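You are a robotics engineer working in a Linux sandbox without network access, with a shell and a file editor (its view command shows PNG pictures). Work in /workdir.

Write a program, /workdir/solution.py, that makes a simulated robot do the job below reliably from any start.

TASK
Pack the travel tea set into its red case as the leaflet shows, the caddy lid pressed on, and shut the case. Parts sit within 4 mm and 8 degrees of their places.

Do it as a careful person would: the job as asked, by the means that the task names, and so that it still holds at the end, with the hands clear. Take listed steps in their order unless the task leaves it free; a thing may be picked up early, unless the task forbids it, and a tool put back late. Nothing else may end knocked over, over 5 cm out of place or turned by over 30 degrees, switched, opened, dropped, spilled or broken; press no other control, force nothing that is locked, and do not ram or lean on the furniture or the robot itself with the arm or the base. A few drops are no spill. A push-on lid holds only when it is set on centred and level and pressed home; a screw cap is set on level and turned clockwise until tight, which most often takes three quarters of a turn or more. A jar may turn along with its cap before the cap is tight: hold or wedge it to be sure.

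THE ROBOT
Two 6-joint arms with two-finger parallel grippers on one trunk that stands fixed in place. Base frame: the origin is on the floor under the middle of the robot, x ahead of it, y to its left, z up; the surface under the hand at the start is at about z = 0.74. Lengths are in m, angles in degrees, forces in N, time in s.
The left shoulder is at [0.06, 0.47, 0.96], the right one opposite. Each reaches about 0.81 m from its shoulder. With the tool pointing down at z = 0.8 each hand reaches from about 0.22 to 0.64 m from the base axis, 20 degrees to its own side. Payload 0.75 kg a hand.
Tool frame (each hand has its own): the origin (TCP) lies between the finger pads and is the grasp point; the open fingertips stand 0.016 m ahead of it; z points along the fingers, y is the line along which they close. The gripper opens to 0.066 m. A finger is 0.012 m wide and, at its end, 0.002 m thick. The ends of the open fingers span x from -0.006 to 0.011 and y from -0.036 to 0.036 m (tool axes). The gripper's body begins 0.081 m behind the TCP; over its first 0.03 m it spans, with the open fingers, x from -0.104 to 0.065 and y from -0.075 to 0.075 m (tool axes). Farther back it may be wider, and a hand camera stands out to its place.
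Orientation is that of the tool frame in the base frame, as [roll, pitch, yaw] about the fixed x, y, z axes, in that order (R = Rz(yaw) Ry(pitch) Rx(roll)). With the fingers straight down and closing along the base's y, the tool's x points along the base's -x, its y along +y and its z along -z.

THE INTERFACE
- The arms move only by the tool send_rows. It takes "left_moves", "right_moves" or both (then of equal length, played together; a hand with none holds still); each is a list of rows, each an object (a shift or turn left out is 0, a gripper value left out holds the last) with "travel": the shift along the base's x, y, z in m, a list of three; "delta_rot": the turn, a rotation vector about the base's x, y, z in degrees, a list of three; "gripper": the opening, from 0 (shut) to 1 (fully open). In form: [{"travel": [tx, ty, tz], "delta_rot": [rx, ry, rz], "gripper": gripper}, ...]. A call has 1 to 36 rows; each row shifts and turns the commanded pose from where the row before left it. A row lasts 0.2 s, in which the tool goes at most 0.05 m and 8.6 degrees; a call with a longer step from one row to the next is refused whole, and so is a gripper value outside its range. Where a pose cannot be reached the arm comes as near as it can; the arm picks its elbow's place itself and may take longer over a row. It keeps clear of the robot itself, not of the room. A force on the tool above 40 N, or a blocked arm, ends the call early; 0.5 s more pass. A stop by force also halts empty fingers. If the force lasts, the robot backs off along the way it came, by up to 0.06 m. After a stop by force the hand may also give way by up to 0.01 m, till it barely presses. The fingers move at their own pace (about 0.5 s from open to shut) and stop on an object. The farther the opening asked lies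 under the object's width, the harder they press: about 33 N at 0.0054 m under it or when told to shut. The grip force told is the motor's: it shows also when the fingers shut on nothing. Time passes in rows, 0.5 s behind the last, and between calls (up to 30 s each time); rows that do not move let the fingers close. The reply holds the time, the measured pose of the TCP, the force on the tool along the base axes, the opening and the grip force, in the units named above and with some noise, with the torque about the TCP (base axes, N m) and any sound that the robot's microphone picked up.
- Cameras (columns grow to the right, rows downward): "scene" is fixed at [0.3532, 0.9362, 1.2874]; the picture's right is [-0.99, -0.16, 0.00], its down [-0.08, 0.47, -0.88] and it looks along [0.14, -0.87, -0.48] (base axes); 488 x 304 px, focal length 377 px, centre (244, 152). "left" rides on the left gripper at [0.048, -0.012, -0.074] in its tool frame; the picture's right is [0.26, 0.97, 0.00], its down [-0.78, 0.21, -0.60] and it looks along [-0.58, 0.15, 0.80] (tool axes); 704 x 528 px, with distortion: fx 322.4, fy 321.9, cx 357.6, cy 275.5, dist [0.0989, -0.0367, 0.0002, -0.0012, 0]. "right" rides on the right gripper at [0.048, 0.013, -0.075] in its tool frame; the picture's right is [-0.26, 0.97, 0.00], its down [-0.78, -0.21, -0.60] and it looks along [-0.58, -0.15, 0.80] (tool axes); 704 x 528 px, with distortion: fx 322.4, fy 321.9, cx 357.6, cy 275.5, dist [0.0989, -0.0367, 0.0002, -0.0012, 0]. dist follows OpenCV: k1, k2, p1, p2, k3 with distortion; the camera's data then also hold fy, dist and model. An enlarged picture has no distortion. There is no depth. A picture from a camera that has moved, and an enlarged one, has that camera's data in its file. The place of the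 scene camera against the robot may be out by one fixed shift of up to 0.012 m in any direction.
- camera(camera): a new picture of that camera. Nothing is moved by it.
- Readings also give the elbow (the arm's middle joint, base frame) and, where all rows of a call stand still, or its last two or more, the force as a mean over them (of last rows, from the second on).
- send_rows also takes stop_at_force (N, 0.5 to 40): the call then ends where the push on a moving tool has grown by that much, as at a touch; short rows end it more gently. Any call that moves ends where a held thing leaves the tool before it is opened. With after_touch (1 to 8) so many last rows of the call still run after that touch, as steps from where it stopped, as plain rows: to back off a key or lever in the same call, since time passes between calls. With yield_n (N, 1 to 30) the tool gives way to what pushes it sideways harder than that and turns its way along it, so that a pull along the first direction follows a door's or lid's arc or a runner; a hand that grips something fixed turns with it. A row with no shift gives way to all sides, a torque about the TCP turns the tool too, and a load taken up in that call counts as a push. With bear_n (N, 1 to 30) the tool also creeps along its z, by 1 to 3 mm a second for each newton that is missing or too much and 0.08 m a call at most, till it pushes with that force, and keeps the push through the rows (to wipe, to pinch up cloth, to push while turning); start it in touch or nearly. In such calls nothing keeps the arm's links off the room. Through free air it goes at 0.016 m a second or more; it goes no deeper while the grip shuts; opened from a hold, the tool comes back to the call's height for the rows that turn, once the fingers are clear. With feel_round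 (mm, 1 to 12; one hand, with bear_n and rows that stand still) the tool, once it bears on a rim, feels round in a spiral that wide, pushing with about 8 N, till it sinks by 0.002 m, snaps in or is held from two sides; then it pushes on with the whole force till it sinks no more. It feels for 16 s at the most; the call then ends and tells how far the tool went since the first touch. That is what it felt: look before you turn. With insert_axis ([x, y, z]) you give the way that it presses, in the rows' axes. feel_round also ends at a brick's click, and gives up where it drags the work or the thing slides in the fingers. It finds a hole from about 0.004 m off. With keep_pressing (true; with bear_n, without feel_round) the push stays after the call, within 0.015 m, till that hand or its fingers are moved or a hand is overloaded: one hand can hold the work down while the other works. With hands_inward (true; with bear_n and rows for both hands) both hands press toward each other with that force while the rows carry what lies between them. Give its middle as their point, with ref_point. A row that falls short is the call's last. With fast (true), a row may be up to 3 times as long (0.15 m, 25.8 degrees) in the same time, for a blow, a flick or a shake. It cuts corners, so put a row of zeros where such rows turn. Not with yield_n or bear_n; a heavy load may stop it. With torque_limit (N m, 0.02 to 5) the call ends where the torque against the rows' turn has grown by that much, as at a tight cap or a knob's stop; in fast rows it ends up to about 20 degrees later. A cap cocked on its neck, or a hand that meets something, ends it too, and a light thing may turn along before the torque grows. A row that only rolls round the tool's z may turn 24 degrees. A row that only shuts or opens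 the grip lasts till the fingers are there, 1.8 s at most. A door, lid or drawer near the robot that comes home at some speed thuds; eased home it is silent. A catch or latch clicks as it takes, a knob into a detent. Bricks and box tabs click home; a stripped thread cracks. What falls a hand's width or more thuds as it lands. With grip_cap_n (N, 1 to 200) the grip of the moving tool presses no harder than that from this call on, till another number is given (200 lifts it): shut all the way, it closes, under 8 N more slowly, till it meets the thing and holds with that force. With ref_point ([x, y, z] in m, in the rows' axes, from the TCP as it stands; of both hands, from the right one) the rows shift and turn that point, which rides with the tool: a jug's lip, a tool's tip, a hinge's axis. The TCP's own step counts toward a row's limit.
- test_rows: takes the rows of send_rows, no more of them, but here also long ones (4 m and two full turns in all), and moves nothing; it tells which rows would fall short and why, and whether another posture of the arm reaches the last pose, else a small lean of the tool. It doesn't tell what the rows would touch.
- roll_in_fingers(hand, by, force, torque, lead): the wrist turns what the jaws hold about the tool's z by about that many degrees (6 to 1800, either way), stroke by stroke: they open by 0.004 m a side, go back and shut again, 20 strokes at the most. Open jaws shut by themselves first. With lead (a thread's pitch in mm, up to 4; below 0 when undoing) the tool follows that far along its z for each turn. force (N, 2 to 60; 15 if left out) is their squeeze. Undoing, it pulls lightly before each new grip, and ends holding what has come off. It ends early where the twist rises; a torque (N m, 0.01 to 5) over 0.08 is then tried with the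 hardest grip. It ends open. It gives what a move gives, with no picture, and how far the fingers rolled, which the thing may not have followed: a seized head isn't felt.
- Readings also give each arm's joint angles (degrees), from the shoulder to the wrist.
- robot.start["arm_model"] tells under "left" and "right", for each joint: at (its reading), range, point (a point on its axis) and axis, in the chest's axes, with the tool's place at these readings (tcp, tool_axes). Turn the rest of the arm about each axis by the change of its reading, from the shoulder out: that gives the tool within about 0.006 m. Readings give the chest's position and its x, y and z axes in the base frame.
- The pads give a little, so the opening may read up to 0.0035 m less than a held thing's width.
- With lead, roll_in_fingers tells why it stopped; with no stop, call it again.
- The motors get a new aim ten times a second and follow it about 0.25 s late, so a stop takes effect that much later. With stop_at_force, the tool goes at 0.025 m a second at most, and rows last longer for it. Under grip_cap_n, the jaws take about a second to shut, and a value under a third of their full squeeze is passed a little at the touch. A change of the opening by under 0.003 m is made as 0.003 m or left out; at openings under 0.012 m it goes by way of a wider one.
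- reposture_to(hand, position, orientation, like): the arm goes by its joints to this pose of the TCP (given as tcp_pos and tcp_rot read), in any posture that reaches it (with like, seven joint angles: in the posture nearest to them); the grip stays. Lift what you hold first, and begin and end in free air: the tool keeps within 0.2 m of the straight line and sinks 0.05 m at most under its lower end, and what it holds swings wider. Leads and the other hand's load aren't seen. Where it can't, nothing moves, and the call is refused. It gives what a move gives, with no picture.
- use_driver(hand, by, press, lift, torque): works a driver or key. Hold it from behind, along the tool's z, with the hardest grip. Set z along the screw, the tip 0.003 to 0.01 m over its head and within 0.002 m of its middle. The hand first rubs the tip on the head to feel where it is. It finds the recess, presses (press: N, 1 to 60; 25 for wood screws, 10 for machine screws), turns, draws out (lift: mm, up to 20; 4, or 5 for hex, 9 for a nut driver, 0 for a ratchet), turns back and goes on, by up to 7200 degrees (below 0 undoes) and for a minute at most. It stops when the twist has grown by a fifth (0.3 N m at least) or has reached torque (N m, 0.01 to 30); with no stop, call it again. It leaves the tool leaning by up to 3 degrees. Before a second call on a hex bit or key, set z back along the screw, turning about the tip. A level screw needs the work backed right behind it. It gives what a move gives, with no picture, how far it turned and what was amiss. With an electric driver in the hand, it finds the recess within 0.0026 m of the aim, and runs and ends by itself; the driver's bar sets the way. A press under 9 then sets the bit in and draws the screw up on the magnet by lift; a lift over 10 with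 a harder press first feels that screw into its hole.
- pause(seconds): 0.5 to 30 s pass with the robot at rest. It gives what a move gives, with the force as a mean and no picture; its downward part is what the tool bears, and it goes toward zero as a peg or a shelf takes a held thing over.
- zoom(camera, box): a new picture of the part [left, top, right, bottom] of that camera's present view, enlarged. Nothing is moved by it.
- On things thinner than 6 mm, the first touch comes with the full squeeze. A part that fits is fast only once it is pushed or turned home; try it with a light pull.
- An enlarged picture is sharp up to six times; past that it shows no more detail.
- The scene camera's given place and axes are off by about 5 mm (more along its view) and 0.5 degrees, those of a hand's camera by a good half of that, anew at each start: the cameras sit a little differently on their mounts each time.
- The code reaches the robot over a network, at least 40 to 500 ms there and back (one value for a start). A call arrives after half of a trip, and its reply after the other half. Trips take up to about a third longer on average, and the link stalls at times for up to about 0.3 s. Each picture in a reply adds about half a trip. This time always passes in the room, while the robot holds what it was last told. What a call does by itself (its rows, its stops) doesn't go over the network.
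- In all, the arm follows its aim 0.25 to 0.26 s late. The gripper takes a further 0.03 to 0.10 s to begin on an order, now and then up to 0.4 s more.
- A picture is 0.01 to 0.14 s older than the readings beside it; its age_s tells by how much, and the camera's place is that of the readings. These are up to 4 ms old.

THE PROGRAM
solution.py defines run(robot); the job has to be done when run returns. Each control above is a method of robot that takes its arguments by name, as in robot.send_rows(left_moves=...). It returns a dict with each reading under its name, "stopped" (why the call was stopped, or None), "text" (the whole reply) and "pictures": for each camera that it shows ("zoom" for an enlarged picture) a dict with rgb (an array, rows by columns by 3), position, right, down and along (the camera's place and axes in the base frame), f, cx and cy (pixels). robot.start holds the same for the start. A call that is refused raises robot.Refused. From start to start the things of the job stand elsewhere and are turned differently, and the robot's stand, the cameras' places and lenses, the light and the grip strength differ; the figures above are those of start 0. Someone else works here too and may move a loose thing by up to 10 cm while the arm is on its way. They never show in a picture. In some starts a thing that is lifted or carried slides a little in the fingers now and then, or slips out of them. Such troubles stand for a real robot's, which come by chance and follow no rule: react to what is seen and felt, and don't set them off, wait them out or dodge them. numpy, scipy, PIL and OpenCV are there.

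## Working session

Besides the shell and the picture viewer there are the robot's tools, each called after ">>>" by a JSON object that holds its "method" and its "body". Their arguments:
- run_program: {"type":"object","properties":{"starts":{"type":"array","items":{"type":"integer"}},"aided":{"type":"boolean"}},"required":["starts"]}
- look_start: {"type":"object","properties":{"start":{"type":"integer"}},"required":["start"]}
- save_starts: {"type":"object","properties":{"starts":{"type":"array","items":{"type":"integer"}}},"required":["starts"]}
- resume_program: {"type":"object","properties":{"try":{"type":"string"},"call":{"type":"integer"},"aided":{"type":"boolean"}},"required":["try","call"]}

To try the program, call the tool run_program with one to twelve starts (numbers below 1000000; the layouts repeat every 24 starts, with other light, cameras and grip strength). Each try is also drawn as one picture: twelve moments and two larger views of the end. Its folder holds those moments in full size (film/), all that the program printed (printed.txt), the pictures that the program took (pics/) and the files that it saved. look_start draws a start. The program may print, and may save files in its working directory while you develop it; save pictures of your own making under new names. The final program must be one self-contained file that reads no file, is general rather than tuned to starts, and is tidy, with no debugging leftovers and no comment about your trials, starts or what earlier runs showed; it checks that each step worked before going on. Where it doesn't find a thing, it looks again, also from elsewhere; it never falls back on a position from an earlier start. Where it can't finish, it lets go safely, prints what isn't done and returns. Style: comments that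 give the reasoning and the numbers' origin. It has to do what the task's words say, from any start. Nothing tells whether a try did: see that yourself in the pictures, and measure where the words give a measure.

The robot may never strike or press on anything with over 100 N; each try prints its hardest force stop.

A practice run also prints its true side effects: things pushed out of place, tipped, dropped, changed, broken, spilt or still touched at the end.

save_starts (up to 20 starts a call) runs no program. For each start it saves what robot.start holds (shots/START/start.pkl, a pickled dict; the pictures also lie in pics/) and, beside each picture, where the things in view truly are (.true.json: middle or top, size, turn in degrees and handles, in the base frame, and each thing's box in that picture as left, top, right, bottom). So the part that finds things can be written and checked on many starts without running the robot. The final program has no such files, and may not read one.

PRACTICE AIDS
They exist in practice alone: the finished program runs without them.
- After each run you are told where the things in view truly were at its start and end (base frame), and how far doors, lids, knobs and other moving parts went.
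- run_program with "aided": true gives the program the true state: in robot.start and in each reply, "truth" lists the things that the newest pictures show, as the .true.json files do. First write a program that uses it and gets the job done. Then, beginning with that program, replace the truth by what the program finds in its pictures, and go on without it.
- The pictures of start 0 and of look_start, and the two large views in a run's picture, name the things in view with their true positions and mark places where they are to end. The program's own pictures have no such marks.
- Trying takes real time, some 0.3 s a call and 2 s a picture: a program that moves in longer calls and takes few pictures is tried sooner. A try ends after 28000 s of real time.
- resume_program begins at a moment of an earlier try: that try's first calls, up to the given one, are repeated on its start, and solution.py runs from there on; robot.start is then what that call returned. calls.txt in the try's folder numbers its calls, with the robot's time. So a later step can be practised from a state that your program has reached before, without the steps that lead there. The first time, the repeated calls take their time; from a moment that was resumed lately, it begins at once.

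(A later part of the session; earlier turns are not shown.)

>>> {"method": "run_program", "body": {"starts": [172,173,174,175,176,177,178,179,180,181,182,183]}}

```text
start 172: the program ran to its end; ended at 1178 s after 753 calls; force stops 0; side effects: none; picture: runs/079_start172/film.png
truly, at the start (base frame, m): tea case middle [0.41, -0.06, 0.756], turned -90.0 degrees; clay teapot middle [0.435, -0.472, 0.769], turned -164.0 degrees; infuser basket middle [0.527, 0.176, 0.762], turned 121.0 degrees; teapot lid middle [0.581, -0.265, 0.752], turned 152.0 degrees; porcelain jug middle [0.263, 0.16, 0.774], turned 84.0 degrees; brass strainer middle [0.341, -0.269, 0.752], turned 79.0 degrees; small tea caddy middle [0.346, 0.151, 0.77], turned 91.0 degrees; caddy stopper middle [0.44, 0.141, 0.75], turned 148.0 degrees; small tea cup middle [0.315, 0.362, 0.758], turned -157.0 degrees; small tea cup middle [0.36, 0.246, 0.758], turned 20.0 degrees; small tea cup middle [0.423, -0.309, 0.758], turned -15.0 degrees; small tea cup middle [0.325, -0.462, 0.758], turned 95.0 degrees; bamboo tongs middle [0.448, 0.31, 0.748], turned -102.0 degrees; bamboo scoop middle [0.552, -0.426, 0.748], turned 40.0 degrees; caddy lid middle [0.292, -0.383, 0.756], turned -122.0 degrees; tea case lid middle [0.603, -0.06, 0.874], turned to 102.0 degrees (shut 0.0, open 102.0)
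truly, at the end (base frame, m): tea case middle [0.401, -0.062, 0.756], turned -89.0 degrees; clay teapot middle [0.451, 0.037, 0.783], turned -89.0 degrees; infuser basket middle [0.457, 0.036, 0.798], turned 106.0 degrees; teapot lid middle [0.458, 0.037, 0.826], turned 147.0 degrees; porcelain jug middle [0.453, -0.056, 0.787], turned -89.0 degrees; brass strainer middle [0.459, -0.056, 0.818], turned 84.0 degrees; small tea caddy middle [0.461, -0.145, 0.784], turned 97.0 degrees; small tea cup middle [0.334, 0.045, 0.772], turned 165.0 degrees; small tea cup middle [0.336, -0.027, 0.772], turned -1.0 degrees; small tea cup middle [0.337, -0.098, 0.772], turned 9.0 degrees; bamboo tongs middle [0.397, -0.004, 0.771], turned -89.0 degrees; bamboo scoop middle [0.399, -0.153, 0.771], turned 90.0 degrees; caddy lid middle [0.461, -0.145, 0.818], turned -93.0 degrees; tea case lid middle [0.399, -0.062, 0.829], turned to -0.0 degrees (shut 0.0, open 102.0)
truly, parts that move: tea case lid turns from 0 (shut) to 102 (open) degrees: 102 at the start, -0 to 102 on the way, -0 at the end
The tea set is packed and the case is shut.

start 173: the program ran to its end; ended at 1185 s after 842 calls; force stops 0; side effects: none; picture: runs/079_start173/film.png
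truly, at the start (base frame, m): tea case middle [0.512, -0.039, 0.756], turned -86.0 degrees; clay teapot middle [0.283, -0.167, 0.769], turned -20.0 degrees; infuser basket middle [0.472, 0.274, 0.762], turned 38.0 degrees; teapot lid middle [0.331, -0.475, 0.752], turned 174.0 degrees; porcelain jug middle [0.368, 0.248, 0.774], turned 167.0 degrees; brass strainer middle [0.552, -0.479, 0.752], turned -153.0 degrees; small tea caddy middle [0.281, 0.232, 0.77], turned -31.0 degrees; caddy stopper middle [0.442, 0.46, 0.75], turned -5.0 degrees; small tea cup middle [0.569, 0.481, 0.758], turned -65.0 degrees; small tea cup middle [0.339, 0.105, 0.758], turned 164.0 degrees; small tea cup middle [0.697, -0.209, 0.758], turned -165.0 degrees; small tea cup middle [0.395, -0.328, 0.758], turned -99.0 degrees; bamboo tongs middle [0.477, 0.374, 0.748], turned 5.0 degrees; bamboo scoop middle [0.298, -0.294, 0.748], turned -67.0 degrees; caddy lid middle [0.512, -0.289, 0.756], turned 6.0 degrees; tea case lid middle [0.705, -0.026, 0.874], turned to 102.0 degrees (shut 0.0, open 102.0)
truly, at the end (base frame, m): tea case middle [0.381, -0.002, 0.756], turned -81.0 degrees; clay teapot middle [0.416, 0.103, 0.783], turned -82.0 degrees; infuser basket middle [0.423, 0.105, 0.798], turned 16.0 degrees; teapot lid middle [0.423, 0.105, 0.826], turned 82.0 degrees; porcelain jug middle [0.432, 0.013, 0.787], turned -81.0 degrees; brass strainer middle [0.437, 0.014, 0.818], turned -97.0 degrees; small tea caddy middle [0.451, -0.076, 0.784], turned 16.0 degrees; small tea cup middle [0.3, 0.095, 0.772], turned -122.0 degrees; small tea cup middle [0.313, 0.024, 0.772], turned 152.0 degrees; small tea cup middle [0.335, -0.119, 0.772], turned -73.0 degrees; bamboo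 tongs middle [0.369, 0.054, 0.771], turned -81.0 degrees; bamboo scoop middle [0.393, -0.093, 0.771], turned 99.0 degrees; caddy lid middle [0.451, -0.076, 0.818], turned 38.0 degrees
truly, parts that move: tea case lid turns from 0 (shut) to 102 (open) degrees: 102 at the start, 0 to 102 on the way, -0 at the end
The tea set is packed and the case is shut.

start 174: the program ran to its end; ended at 1317 s after 850 calls; force stops 0; side effects: none; picture: runs/079_start174/film.png
truly, at the start (base frame, m): tea case middle [0.463, -0.005, 0.756], turned -88.0 degrees; clay teapot middle [0.321, -0.262, 0.769], turned -26.0 degrees; infuser basket middle [0.587, 0.215, 0.762], turned 69.0 degrees; teapot lid middle [0.4, -0.428, 0.752], turned -125.0 degrees; porcelain jug middle [0.325, 0.301, 0.774], turned -171.0 degrees; brass strainer middle [0.49, -0.259, 0.752], turned -82.0 degrees; small tea caddy middle [0.334, 0.205, 0.77], turned -80.0 degrees; caddy stopper middle [0.347, 0.391, 0.75], turned 150.0 degrees; small tea cup middle [0.473, 0.215, 0.758], turned -114.0 degrees; small tea cup middle [0.447, 0.298, 0.758], turned 59.0 degrees; small tea cup middle [0.53, -0.337, 0.758], turned -167.0 degrees; small tea cup middle [0.307, -0.372, 0.758], turned 149.0 degrees; bamboo tongs middle [0.606, 0.288, 0.748], turned 175.0 degrees; bamboo scoop middle [0.73, -0.309, 0.748], turned 71.0 degrees; caddy lid middle [0.627, -0.241, 0.756], turned 72.0 degrees; tea case lid middle [0.656, 0.003, 0.874], turned to 102.0 degrees (shut 0.0, open 102.0)
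truly, at the end (base frame, m): tea case middle [0.46, -0.005, 0.756], turned -88.0 degrees; clay teapot middle [0.508, 0.094, 0.783], turned -87.0 degrees; infuser basket middle [0.514, 0.095, 0.798], turned 54.0 degrees; teapot lid middle [0.515, 0.096, 0.826], turned 5.0 degrees; porcelain jug middle [0.512, 0.003, 0.787], turned -88.0 degrees; brass strainer middle [0.517, 0.004, 0.818], turned -25.0 degrees; small tea caddy middle [0.52, -0.087, 0.784], turned -145.0 degrees; small tea cup middle [0.394, 0.029, 0.772], turned -135.0 degrees; small tea cup middle [0.391, 0.101, 0.772], turned 33.0 degrees; small tea cup middle [0.398, -0.043, 0.772], turned -134.0 degrees; bamboo tongs middle [0.455, 0.052, 0.771], turned -88.0 degrees; bamboo scoop middle [0.461, -0.096, 0.771], turned 92.0 degrees; caddy lid middle [0.52, -0.087, 0.818], turned 75.0 degrees
truly, parts that move: tea case lid turns from 0 (shut) to 102 (open) degrees: 102 at the start, -0 to 102 on the way, -0 at the end
Trouble: the tongs does not go into its seat
Trouble: the stopper is not where it was
The tea set is packed and the case is shut.

start 175: the program ran to its end; ended at 1425 s after 854 calls; force stops 1, the hardest at 40 N; side effects: none; picture: runs/079_start175/film.png
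truly, at the start (base frame, m): tea case middle [0.476, -0.021, 0.756], turned -95.0 degrees; clay teapot middle [0.369, -0.31, 0.769], turned 157.0 degrees; infuser basket middle [0.444, 0.328, 0.762], turned 101.0 degrees; teapot lid middle [0.428, -0.547, 0.752], turned 20.0 degrees; porcelain jug middle [0.403, 0.214, 0.774], turned -110.0 degrees; brass strainer middle [0.578, -0.436, 0.752], turned -165.0 degrees; small tea caddy middle [0.305, 0.113, 0.77], turned 75.0 degrees; caddy stopper middle [0.519, 0.387, 0.75], turned 104.0 degrees; small tea cup middle [0.533, 0.198, 0.758], turned -10.0 degrees; small tea cup middle [0.326, 0.443, 0.758], turned 175.0 degrees; small tea cup middle [0.618, -0.234, 0.758], turned 98.0 degrees; small tea cup middle [0.526, -0.279, 0.758], turned 73.0 degrees; bamboo tongs middle [0.626, 0.309, 0.748], turned -139.0 degrees; bamboo scoop middle [0.372, -0.419, 0.748], turned -92.0 degrees; caddy lid middle [0.721, -0.285, 0.756], turned -178.0 degrees; tea case lid middle [0.669, -0.037, 0.874], turned to 102.0 degrees (shut 0.0, open 102.0)
truly, at the end (base frame, m): tea case middle [0.474, -0.02, 0.756], turned -95.0 degrees; clay teapot middle [0.533, 0.073, 0.783], turned -96.0 degrees; infuser basket middle [0.54, 0.074, 0.798], turned 38.0 degrees; teapot lid middle [0.54, 0.074, 0.826], turned 166.0 degrees; porcelain jug middle [0.527, -0.018, 0.787], turned -95.0 degrees; brass strainer middle [0.533, -0.019, 0.818], turned -155.0 degrees; small tea caddy middle [0.525, -0.109, 0.784], turned 45.0 degrees; small tea cup middle [0.415, 0.02, 0.772], turned -35.0 degrees; small tea cup middle [0.418, 0.093, 0.772], turned 139.0 degrees; small tea cup middle [0.401, -0.124, 0.772], turned 90.0 degrees; bamboo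 tongs middle [0.476, 0.037, 0.771], turned -95.0 degrees; bamboo scoop middle [0.466, -0.109, 0.771], turned -95.0 degrees; caddy lid middle [0.525, -0.109, 0.818], turned -128.0 degrees
truly, parts that move: tea case lid turns from 0 (shut) to 102 (open) degrees: 102 at the start, -0 to 102 on the way, -0 at the end
The tea set is packed and the case is shut.

start 176: the program ran to its end; ended at 2112 s after 1208 calls; force stops 1, the hardest at 40 N; side effects: none; picture: runs/079_start176/film.png
truly, at the start (base frame, m): tea case middle [0.448, -0.129, 0.756], turned -74.0 degrees; clay teapot middle [0.372, -0.426, 0.769], turned 101.0 degrees; infuser basket middle [0.583, 0.288, 0.762], turned -93.0 degrees; teapot lid middle [0.526, -0.374, 0.752], turned 102.0 degrees; porcelain jug middle [0.4, 0.344, 0.774], turned -114.0 degrees; brass strainer middle [0.737, -0.519, 0.752], turned 21.0 degrees; small tea caddy middle [0.352, 0.136, 0.77], turned 108.0 degrees; caddy stopper middle [0.369, 0.247, 0.75], turned 78.0 degrees; small tea cup middle [0.446, 0.147, 0.758], turned 155.0 degrees; small tea cup middle [0.607, 0.385, 0.758], turned 22.0 degrees; small tea cup middle [0.529, -0.51, 0.758], turned 19.0 degrees; small tea cup middle [0.526, -0.592, 0.758], turned -4.0 degrees; bamboo tongs middle [0.595, 0.151, 0.748], turned 72.0 degrees; bamboo scoop middle [0.752, -0.302, 0.748], turned 80.0 degrees; caddy lid middle [0.345, -0.519, 0.756], turned -165.0 degrees; tea case lid middle [0.634, -0.076, 0.874], turned to 102.0 degrees (shut 0.0, open 102.0)
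truly, at the end (base frame, m): tea case middle [0.449, -0.128, 0.756], turned -74.0 degrees; clay teapot middle [0.471, -0.02, 0.783], turned -68.0 degrees; infuser basket middle [0.479, -0.018, 0.798], turned -127.0 degrees; teapot lid middle [0.479, -0.018, 0.826], turned 110.0 degrees; porcelain jug middle [0.499, -0.107, 0.787], turned -73.0 degrees; brass strainer middle [0.505, -0.104, 0.818], turned 105.0 degrees; small tea caddy middle [0.528, -0.192, 0.784], turned 115.0 degrees; small tea cup middle [0.377, -0.11, 0.772], turned 171.0 degrees; small tea cup middle [0.358, -0.043, 0.772], turned -35.0 degrees; small tea cup middle [0.397, -0.181, 0.772], turned 65.0 degrees; small tea cup middle [0.419, -0.25, 0.772], turned 56.0 degrees; bamboo tongs middle [0.431, -0.074, 0.771], turned -74.0 degrees; bamboo scoop middle [0.473, -0.215, 0.771], turned 106.0 degrees; caddy lid middle [0.528, -0.192, 0.818], turned 160.0 degrees; tea case lid middle [0.447, -0.128, 0.829], turned to -0.0 degrees (shut 0.0, open 102.0)
truly, parts that move: tea case lid turns from 0 (shut) to 102 (open) degrees: 102 at the start, -0 to 102 on the way, -0 at the end
Trouble: the right arm: stopped in row 11 (right hand): the held thing left the tool; the commanded pose is now the measured one
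Trouble: the jug is not where it was
Trouble: the right arm: stopped in row 3 (right hand): the force on the tool passed its limit at 40 N (the readings are from after the stop); the commanded pose is now the measured one
The tea set is packed and the case is shut.

start 177: the program ran to its end; ended at 1278 s after 954 calls; force stops 0; side effects: none; picture: runs/079_start177/film.png
truly, at the start (base frame, m): tea case middle [0.428, -0.062, 0.756], turned -88.0 degrees; clay teapot middle [0.314, -0.326, 0.769], turned -32.0 degrees; infuser basket middle [0.535, 0.142, 0.762], turned -2.0 degrees; teapot lid middle [0.346, -0.591, 0.752], turned -105.0 degrees; porcelain jug middle [0.298, 0.36, 0.774], turned -100.0 degrees; brass strainer middle [0.408, -0.297, 0.752], turned -7.0 degrees; small tea caddy middle [0.384, 0.251, 0.77], turned 32.0 degrees; caddy stopper middle [0.302, 0.241, 0.75], turned -9.0 degrees; small tea cup middle [0.422, 0.164, 0.758], turned 3.0 degrees; small tea cup middle [0.478, 0.386, 0.758], turned 0.0 degrees; small tea cup middle [0.575, -0.306, 0.758], turned 99.0 degrees; small tea cup middle [0.306, -0.454, 0.758], turned -121.0 degrees; bamboo tongs middle [0.579, 0.291, 0.748], turned 77.0 degrees; bamboo scoop middle [0.428, -0.402, 0.748], turned 71.0 degrees; caddy lid middle [0.512, -0.43, 0.756], turned 108.0 degrees; tea case lid middle [0.622, -0.056, 0.874], turned to 102.0 degrees (shut 0.0, open 102.0)
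truly, at the end (base frame, m): tea case middle [0.43, -0.054, 0.756], turned -90.0 degrees; clay teapot middle [0.481, 0.045, 0.783], turned -90.0 degrees; infuser basket middle [0.489, 0.045, 0.798], turned 52.0 degrees; teapot lid middle [0.488, 0.046, 0.826], turned 31.0 degrees; porcelain jug middle [0.482, -0.048, 0.787], turned -89.0 degrees; brass strainer middle [0.488, -0.047, 0.818], turned -22.0 degrees; small tea caddy middle [0.49, -0.137, 0.784], turned -54.0 degrees; small tea cup middle [0.366, -0.018, 0.772], turned -18.0 degrees; small tea cup middle [0.365, 0.055, 0.772], turned -48.0 degrees; small tea cup middle [0.368, -0.09, 0.772], turned 134.0 degrees; bamboo tongs middle [0.427, 0.004, 0.771], turned -90.0 degrees; bamboo scoop middle [0.426, -0.145, 0.771], turned 90.0 degrees; caddy lid middle [0.49, -0.137, 0.818], turned 137.0 degrees; tea case lid middle [0.428, -0.054, 0.829], turned to -0.0 degrees (shut 0.0, open 102.0)
truly, parts that move: tea case lid turns from 0 (shut) to 102 (open) degrees: 102 at the start, -0 to 102 on the way, -0 at the end
Trouble: the tongs is not where it was
Trouble: the stopper does not come to sit in its place
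The tea set is packed and the case is shut.

start 178: the program ran to its end; ended at 1119 s after 820 calls; force stops 0; side effects: none; picture: runs/079_start178/film.png
truly, at the start (base frame, m): tea case middle [0.46, -0.11, 0.756], turned -90.0 degrees; clay teapot middle [0.334, -0.614, 0.769], turned 100.0 degrees; infuser basket middle [0.476, 0.128, 0.762], turned -157.0 degrees; teapot lid middle [0.342, -0.36, 0.752], turned 107.0 degrees; porcelain jug middle [0.359, 0.3, 0.774], turned 6.0 degrees; brass strainer middle [0.674, -0.421, 0.752], turned -5.0 degrees; small tea caddy middle [0.383, 0.114, 0.77], turned -179.0 degrees; caddy stopper middle [0.42, 0.21, 0.75], turned 178.0 degrees; small tea cup middle [0.62, 0.103, 0.758], turned -116.0 degrees; small tea cup middle [0.492, 0.304, 0.758], turned -101.0 degrees; small tea cup middle [0.471, -0.346, 0.758], turned -72.0 degrees; small tea cup middle [0.361, -0.497, 0.758], turned -67.0 degrees; bamboo tongs middle [0.635, 0.297, 0.748], turned 117.0 degrees; bamboo scoop middle [0.449, -0.522, 0.748], turned -50.0 degrees; caddy lid middle [0.562, -0.463, 0.756], turned 53.0 degrees; tea case lid middle [0.653, -0.11, 0.874], turned to 102.0 degrees (shut 0.0, open 102.0)
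truly, at the end (base frame, m): tea case middle [0.461, -0.107, 0.756], turned -89.0 degrees; clay teapot middle [0.511, -0.009, 0.783], turned -89.0 degrees; infuser basket middle [0.518, -0.009, 0.798], turned -138.0 degrees; teapot lid middle [0.518, -0.01, 0.826], turned 66.0 degrees; porcelain jug middle [0.514, -0.101, 0.787], turned -87.0 degrees; brass strainer middle [0.52, -0.1, 0.818], turned 31.0 degrees; small tea caddy middle [0.52, -0.191, 0.784], turned -165.0 degrees; small tea cup middle [0.396, -0.071, 0.772], turned -147.0 degrees; small tea cup middle [0.395, 0.0, 0.772], turned -137.0 degrees; small tea cup middle [0.396, -0.145, 0.772], turned -55.0 degrees; bamboo tongs middle [0.457, -0.051, 0.771], turned -89.0 degrees; bamboo scoop middle [0.459, -0.199, 0.771], turned 91.0 degrees; caddy lid middle [0.52, -0.191, 0.818], turned 87.0 degrees; tea case lid middle [0.458, -0.107, 0.829], turned to -0.0 degrees (shut 0.0, open 102.0)
truly, parts that move: tea case lid turns from 0 (shut) to 102 (open) degrees: 102 at the start, -0 to 102 on the way, -0 at the end
The tea set is packed and the case is shut.

start 179: the program ran to its end; ended at 1261 s after 835 calls; force stops 0; side effects: none; picture: runs/079_start179/film.png
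truly, at the start (base frame, m): tea case middle [0.388, -0.052, 0.756], turned -89.0 degrees; clay teapot middle [0.376, -0.281, 0.769], turned -57.0 degrees; infuser basket middle [0.435, 0.394, 0.762], turned -95.0 degrees; teapot lid middle [0.673, -0.367, 0.752], turned -179.0 degrees; porcelain jug middle [0.32, 0.269, 0.774], turned -89.0 degrees; brass strainer middle [0.391, -0.445, 0.752], turned 7.0 degrees; small tea caddy middle [0.543, 0.313, 0.77], turned -87.0 degrees; caddy stopper middle [0.425, 0.269, 0.75], turned -141.0 degrees; small tea cup middle [0.469, 0.169, 0.758], turned 78.0 degrees; small tea cup middle [0.336, 0.166, 0.758], turned -37.0 degrees; small tea cup middle [0.281, -0.413, 0.758], turned 62.0 degrees; small tea cup middle [0.469, -0.259, 0.758], turned 4.0 degrees; bamboo tongs middle [0.587, 0.14, 0.748], turned 153.0 degrees; bamboo scoop middle [0.546, -0.35, 0.748], turned 34.0 degrees; caddy lid middle [0.337, -0.53, 0.756], turned 90.0 degrees; tea case lid middle [0.581, -0.049, 0.874], turned to 102.0 degrees (shut 0.0, open 102.0)
truly, at the end (base frame, m): tea case middle [0.381, -0.051, 0.756], turned -90.0 degrees; clay teapot middle [0.432, 0.047, 0.783], turned -90.0 degrees; infuser basket middle [0.439, 0.046, 0.798], turned -94.0 degrees; teapot lid middle [0.439, 0.045, 0.826], turned -133.0 degrees; porcelain jug middle [0.435, -0.046, 0.787], turned -88.0 degrees; brass strainer middle [0.44, -0.046, 0.818], turned 55.0 degrees; small tea caddy middle [0.44, -0.135, 0.784], turned -126.0 degrees; small tea cup middle [0.316, 0.057, 0.772], turned 37.0 degrees; small tea cup middle [0.316, -0.016, 0.772], turned -49.0 degrees; small tea cup middle [0.316, -0.16, 0.772], turned 87.0 degrees; small tea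 cup middle [0.316, -0.088, 0.772], turned 61.0 degrees; bamboo tongs middle [0.378, 0.006, 0.771], turned -90.0 degrees; bamboo scoop middle [0.378, -0.142, 0.771], turned 90.0 degrees; caddy lid middle [0.44, -0.135, 0.818], turned 149.0 degrees; tea case lid middle [0.379, -0.051, 0.829], turned to -0.0 degrees (shut 0.0, open 102.0)
truly, parts that move: tea case lid turns from 0 (shut) to 102 (open) degrees: 102 at the start, 0 to 102 on the way, -0 at the end
Trouble: the caddy is not where it was
The tea set is packed and the case is shut.

start 180: the program ran to its end; ended at 1220 s after 903 calls; force stops 0; side effects: none; picture: runs/079_start180/film.png
truly, at the start (base frame, m): tea case middle [0.383, -0.067, 0.756], turned -90.0 degrees; clay teapot middle [0.318, -0.365, 0.769], turned 175.0 degrees; infuser basket middle [0.522, 0.446, 0.762], turned 148.0 degrees; teapot lid middle [0.305, -0.275, 0.752], turned -19.0 degrees; porcelain jug middle [0.298, 0.368, 0.774], turned 131.0 degrees; brass strainer middle [0.534, -0.373, 0.752], turned 35.0 degrees; small tea caddy middle [0.479, 0.173, 0.77], turned 114.0 degrees; caddy stopper middle [0.443, 0.327, 0.75], turned -149.0 degrees; small tea cup middle [0.296, 0.161, 0.758], turned 17.0 degrees; small tea cup middle [0.334, 0.241, 0.758], turned -112.0 degrees; small tea cup middle [0.5, -0.505, 0.758], turned -28.0 degrees; bamboo tongs middle [0.6, 0.211, 0.748], turned 93.0 degrees; bamboo scoop middle [0.362, -0.48, 0.748], turned 54.0 degrees; caddy lid middle [0.326, -0.575, 0.756], turned 35.0 degrees; tea case lid middle [0.576, -0.068, 0.874], turned to 102.0 degrees (shut 0.0, open 102.0)
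truly, at the end (base frame, m): tea case middle [0.376, -0.063, 0.756], turned -91.0 degrees; clay teapot middle [0.429, 0.034, 0.783], turned -92.0 degrees; infuser basket middle [0.436, 0.035, 0.798], turned 97.0 degrees; teapot lid middle [0.435, 0.035, 0.826], turned 60.0 degrees; porcelain jug middle [0.428, -0.057, 0.787], turned -92.0 degrees; brass strainer middle [0.433, -0.056, 0.818], turned 79.0 degrees; small tea caddy middle [0.432, -0.148, 0.784], turned 43.0 degrees; small tea cup middle [0.312, -0.024, 0.772], turned 3.0 degrees; small tea cup middle [0.314, 0.048, 0.772], turned -135.0 degrees; small tea cup middle [0.31, -0.169, 0.772], turned 21.0 degrees; bamboo tongs middle [0.374, -0.004, 0.771], turned -91.0 degrees; bamboo scoop middle [0.37, -0.154, 0.771], turned 89.0 degrees; caddy lid middle [0.432, -0.148, 0.818], turned 155.0 degrees; tea case lid middle [0.374, -0.063, 0.829], turned to -0.0 degrees (shut 0.0, open 102.0)
truly, parts that move: tea case lid turns from 0 (shut) to 102 (open) degrees: 102 at the start, -0 to 102 on the way, -0 at the end
The tea set is packed and the case is shut.

start 181: the program ran to its end; ended at 1436 s after 879 calls; force stops 0; side effects: none; picture: runs/079_start181/film.png
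truly, at the start (base frame, m): tea case middle [0.389, -0.061, 0.756], turned -94.0 degrees; clay teapot middle [0.326, -0.353, 0.769], turned 148.0 degrees; infuser basket middle [0.506, 0.214, 0.762], turned 77.0 degrees; teapot lid middle [0.45, -0.302, 0.752], turned -77.0 degrees; porcelain jug middle [0.297, 0.258, 0.774], turned -143.0 degrees; small tea caddy middle [0.535, 0.312, 0.77], turned -85.0 degrees; caddy stopper middle [0.407, 0.426, 0.75], turned -147.0 degrees; small tea cup middle [0.404, 0.219, 0.758], turned 63.0 degrees; small tea cup middle [0.291, 0.166, 0.758], turned 174.0 degrees; small tea cup middle [0.516, -0.402, 0.758], turned -163.0 degrees; small tea cup middle [0.397, -0.454, 0.758], turned 176.0 degrees; bamboo tongs middle [0.597, 0.258, 0.748], turned 89.0 degrees; bamboo scoop middle [0.545, -0.543, 0.748], turned 99.0 degrees; caddy lid middle [0.305, -0.471, 0.756], turned 179.0 degrees; tea case lid middle [0.582, -0.075, 0.874], turned to 102.0 degrees (shut 0.0, open 102.0)
truly, at the end (base frame, m): tea case middle [0.376, -0.004, 0.756], turned -80.0 degrees; leaflet middle [0.742, 0.381, 0.873], turned -85.0 degrees
truly, parts that move: tea case lid turns from 0 (shut) to 102 (open) degrees: 102 at the start, -0 to 102 on the way, -0 at the end
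Trouble: the left arm: stopped in row 11 (left hand): the held thing left the tool; the commanded pose is now the measured one
The tea set is packed and the case is shut.

start 182: the program ran to its end; ended at 1507 s after 1051 calls; force stops 0; side effects: none; picture: runs/079_start182/film.png
truly, at the start (base frame, m): tea case middle [0.632, -0.089, 0.756], turned 179.0 degrees; clay teapot middle [0.335, -0.151, 0.769], turned 45.0 degrees; infuser basket middle [0.481, 0.126, 0.762], turned -59.0 degrees; teapot lid middle [0.293, -0.55, 0.752], turned 13.0 degrees; porcelain jug middle [0.319, 0.338, 0.774], turned -168.0 degrees; small tea caddy middle [0.364, 0.064, 0.77], turned -131.0 degrees; caddy stopper middle [0.43, 0.445, 0.75], turned 7.0 degrees; small tea cup middle [0.284, 0.166, 0.758], turned 139.0 degrees; small tea cup middle [0.314, -0.026, 0.758], turned -86.0 degrees; small tea cup middle [0.445, -0.293, 0.758], turned -58.0 degrees; small tea cup middle [0.334, -0.463, 0.758], turned -151.0 degrees; bamboo tongs middle [0.556, 0.267, 0.748], turned -109.0 degrees; bamboo scoop middle [0.382, -0.563, 0.748], turned -101.0 degrees; caddy lid middle [0.426, -0.377, 0.756], turned 120.0 degrees; tea case lid middle [0.627, -0.283, 0.874], turned to 102.0 degrees (shut 0.0, open 102.0)
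truly, at the end (base frame, m): tea case middle [0.432, -0.061, 0.756], turned -101.0 degrees; clay teapot middle [0.501, 0.025, 0.783], turned -101.0 degrees; infuser basket middle [0.507, 0.024, 0.798], turned -30.0 degrees; teapot lid middle [0.506, 0.023, 0.826], turned -71.0 degrees; porcelain jug middle [0.485, -0.066, 0.787], turned -101.0 degrees; brass strainer middle [0.49, -0.067, 0.818], turned -40.0 degrees; small tea caddy middle [0.473, -0.155, 0.784], turned -142.0 degrees; small tea cup middle [0.375, -0.013, 0.772], turned 134.0 degrees; small tea cup middle [0.39, 0.058, 0.772], turned -74.0 degrees; small tea cup middle [0.348, -0.155, 0.772], turned 68.0 degrees; bamboo tongs middle [0.439, -0.004, 0.771], turned -101.0 degrees; bamboo scoop middle [0.412, -0.15, 0.771], turned 78.0 degrees; caddy lid middle [0.473, -0.155, 0.818], turned 148.0 degrees; tea case lid middle [0.43, -0.061, 0.829], turned to -0.0 degrees (shut 0.0, open 102.0)
truly, parts that move: tea case lid turns from 0 (shut) to 102 (open) degrees: 102 at the start, -0 to 102 on the way, -0 at the end
Trouble: the caddy is not where it was
Trouble: the teapot is not where it was
The tea set is packed and the case is shut.

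start 183: the program ran to its end; ended at 1356 s after 872 calls; force stops 1, the hardest at 40 N; side effects: none; picture: runs/079_start183/film.png
truly, at the start (base frame, m): tea case middle [0.504, -0.048, 0.756], turned 94.0 degrees; clay teapot middle [0.29, -0.391, 0.769], turned -92.0 degrees; infuser basket middle [0.576, 0.382, 0.762], turned -84.0 degrees; porcelain jug middle [0.322, 0.373, 0.774], turned 149.0 degrees; brass strainer middle [0.587, -0.282, 0.752], turned 61.0 degrees; small tea caddy middle [0.412, 0.337, 0.77], turned 10.0 degrees; caddy stopper middle [0.484, 0.298, 0.75], turned 158.0 degrees; small tea cup middle [0.355, 0.219, 0.758], turned 151.0 degrees; small tea cup middle [0.501, 0.408, 0.758], turned 80.0 degrees; small tea cup middle [0.563, -0.391, 0.758], turned -30.0 degrees; small tea cup middle [0.376, -0.536, 0.758], turned 155.0 degrees; bamboo tongs middle [0.604, 0.201, 0.748], turned 102.0 degrees; bamboo scoop middle [0.475, -0.479, 0.748], turned 82.0 degrees; caddy lid middle [0.275, -0.54, 0.756], turned 54.0 degrees; tea case lid middle [0.311, -0.063, 0.874], turned to 102.0 degrees (shut 0.0, open 102.0); leaflet middle [0.739, 0.335, 0.873], turned -90.0 degrees
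truly, at the end (base frame, m): tea case middle [0.386, -0.04, 0.756], turned -100.0 degrees; clay teapot middle [0.454, 0.047, 0.783], turned -100.0 degrees; infuser basket middle [0.462, 0.047, 0.798], turned -122.0 degrees; teapot lid middle [0.462, 0.047, 0.826], turned -109.0 degrees; porcelain jug middle [0.44, -0.043, 0.787], turned -100.0 degrees; brass strainer middle [0.446, -0.043, 0.818], turned 21.0 degrees; small tea caddy middle [0.429, -0.132, 0.784], turned 80.0 degrees; small tea cup middle [0.329, 0.007, 0.772], turned 136.0 degrees; small tea cup middle [0.342, 0.079, 0.772], turned 30.0 degrees; small tea cup middle [0.317, -0.064, 0.772], turned 23.0 degrees; bamboo tongs middle [0.392, 0.018, 0.771], turned -100.0 degrees; bamboo scoop middle [0.366, -0.128, 0.771], turned 79.0 degrees; caddy lid middle [0.429, -0.132, 0.818], turned -17.0 degrees; tea case lid middle [0.384, -0.039, 0.829], turned to -0.0 degrees (shut 0.0, open 102.0)
truly, parts that move: tea case lid turns from 0 (shut) to 102 (open) degrees: 102 at the start, -0 to 102 on the way, -0 at the end
Trouble: the left arm: stopped in row 5 (left hand): the force on the tool passed its limit at 40 N (the readings are from after the stop); the commanded pose is now the measured one
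The tea set is packed and the case is shut.
```

```bash
cd /workdir && md5sum solution.py keep/solution_d.py && cat dev/stop.py && echo ---- && cat dev/last3.py && echo ---- && cat dev/chk.py && echo ---- && head -c 1500 dev/chk063.txt && ls
```

```text
5c892e2a44e989a6a7406064ea955088  solution.py
5c892e2a44e989a6a7406064ea955088  keep/solution_d.py
"""args: RUN:x:y (caddy's end place, mm). Shows the last picture of the second-last visit to the caddy (the stopper's)."""
import sys, glob, re, json, numpy as np
from PIL import Image, ImageDraw
out=[]
for a in sys.argv[1:]:
    d,x,y=a.split(':'); top=np.array([float(x),float(y),820])/1000
    f=sorted([p for p in glob.glob(f'runs/{d}/pics/*.png') if 'scene' not in p and 'zoom' not in p],key=lambda p:int(re.search(r'/(\d+)_[a-z]+\.png',p).group(1)))
    groups=[]; prev=False
    for p in f:
        j=json.load(open(p[:-3]+'json')); v=top-np.array(j['position']); r=np.linalg.norm(v)
        near=r<0.17 and v@np.array(j['along'])/r>0.9
        if near:
            if not prev: groups.append([])
            groups[-1].append(p)
        prev=near
    0 and print(d,[(g[0].split('/')[-1][:-4],len(g)) for g in groups][-6:])
    out.append((d,groups))
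W,H=352,264
m=Image.new('RGB',(4*W,H*((len(out)+3)//4)))
for i,(d,groups) in enumerate(out):
    p=groups[-2][-1]
    m.paste(Image.open(p).convert('RGB').resize((W,H),Image.LANCZOS),(i%4*W,i//4*H))
    ImageDraw.Draw(m).text((i%4*W+3,i//4*H+3),d+' '+p.split('/')[-1],fill='yellow')
m.save('/tmp/stop.png')
----
import glob,re,sys
from PIL import Image, ImageDraw
ds=sys.argv[2:]
W,H=300,225
m=Image.new('RGB',(6*W,(len(ds)+1)//2*H)); k=0
for d in ds:
    f=sorted(glob.glob(f'/workdir/runs/{sys.argv[1]}_start{d}/pics/*.png'),key=lambda p:int(re.search(r'/(\d+)_[a-z]+\.png',p).group(1)))[-3:]
    for p in f:
        m.paste(Image.open(p).convert('RGB').resize((W,H),Image.LANCZOS),(k%6*W,k//6*H))
        ImageDraw.Draw(m).text((k%6*W+3,k//6*H+3),str(d),fill='yellow'); k+=1
m.save('/tmp/last.png')
----
"""stdin: per start a line 'START case x y yaw | kind x y z yaw | ...' (mm) -> worst errors"""
import sys, numpy as np
SEAT=dict(pot=(-98,50.7,783),bas=(-98,57.7,798),pl=(-98,57.7,826),jug=(-6,52.7,787),str=(-6,57.7,818),cad=(84,57.7,784),
          sto=(84,57.7,817.5),cl=(84,57.7,818),ton=(-58,-4.4,771),sco=(90,-4.4,771))
for line in sys.stdin:
    if not line.strip(): continue
    items=[i.split() for i in line.split('|')]
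    s,_,cx,cy,cw=items[0]; cx,cy,cw=map(float,(cx,cy,cw)); a=np.radians(cw)
    R=np.array([[np.cos(a),np.sin(a)],[-np.sin(a),np.cos(a)]]); out=[]
    for it in items[1:]:
        k=it[0]; v=list(map(float,it[1:])); p=np.r_[R@(np.array(v[:2])-(cx,cy)),v[2]]
        e=min(np.linalg.norm(p-q) for q in ([(x,-64.5,772) for x in(-108,-36,36,108)] if k=='cup' else [SEAT[k]]))
        t=''
        if len(v)>3:
            per=180 if k=='sco' else 360; t='/%.0f°'%((v[3]-cw+per/2)%per-per/2)
        out.append(f'{k} {e:.1f}{t}')
    print(s,' '.join(out))
----
136 case 372 -77 -90|pot 424 21 783 -91|bas 431 21 798|pl 432 21 826|jug 425 -71 787 -91|str 431 -71 818|cad 430 -160 784|cup 309 -42 772|cup 308 31 772|cup 307 -185 772|ton 369 -20 771 -90|sco 370 -167 771 -90|cl 430 -160 818
137 case 463 -139 -92|pot 517 -43 783 -91|bas 524 -43 798|pl 524 -43 826|jug 517 -135 787 -90|str 522 -134 818|cad 520 -224 784|cup 400 -101 772|cup 403 -31 772|cup 395 -246 772|cup 397 -174 772|ton 460 -82 771 -92|sco 457 -229 771 89|cl 520 -224 818
138 case 476 -1 -96|pot 537 91 783 -96|bas 544 91 798|pl 544 90 826|jug 530 1 787 -96|str 535 1 818|cad 524 -91 784|cup 423 113 772|cup 416 43 772|cup 401 -102 772|ton 479 57 771 -96|sco 465 -91 771 84|cl 524 -91 818
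139 case 458 -111 -90|pot 510 -14 783 -89|bas 516 -13 798|pl 515 -13 826|jug 511 -104 787 -91|str 516 -105 818|cad 516 -195 784|cup 395 -74 772|cup 396 -3 772|cup 394 -219 772|ton 455 -53 771 -90|sco 456 -201 771 -90|cl 516 -195 818
140 case 427 -64 -88|pot 476 36 783 -88|bas 484 37 798|pl 483 37 826|jug 480 -56 787 -89|str 485 -56 818|cad 489 -145 784|cup 362 -30 772|cup 360 43 772|cup 366 -174 772|cup 364 -101 772|ton 422 -6 771 -88|sco 425 -155 771 -88|cl 489 -145 818
141 case 384 -136 -90|pot 435 -38 783 -91|bas 443 -39 798|pl 443 -38 826|jug 438 -130 787 -90|str 444 -130 818|cad 444 -220 784|cup 319 -101 772|cup 320 -28 772|ton 381 -79 771 -90|sco 381 -227 771 90|cl 444 -220 818
142 case 416 -28 -80|pot 450 78 783 -80|bas 457 79 798|pl 457 79 826|jug 466 -13 787 -81|str 471 -12 818|cad 488NOTES.md
dev
keep
pics
runs
shots
solution.py
src
start0
```

```bash
cd /workdir && ls runs | tail -15 && ls runs/079_start176 && python3 dev/stop.py 079_start172:461:-145 079_start173:451:-76 079_start174:520:-87 079_start175:525:-109 079_start176:528:-192 079_start177:490:-137 079_start178:520:-191 079_start179:440:-135 079_start180:432:-148 079_start181:447:-77 079_start182:473:-155 079_start183:429:-132 && python3 dev/last3.py 079 172 173 174 175 176 177 178 179 180 181 182 183
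```

```text
076_start149
077_start130
078_start130
079_start172
079_start173
079_start174
079_start175
079_start176
079_start177
079_start178
079_start179
079_start180
079_start181
079_start182
079_start183
calls.txt
film
film.png
pics
printed.txt
solution.py
```

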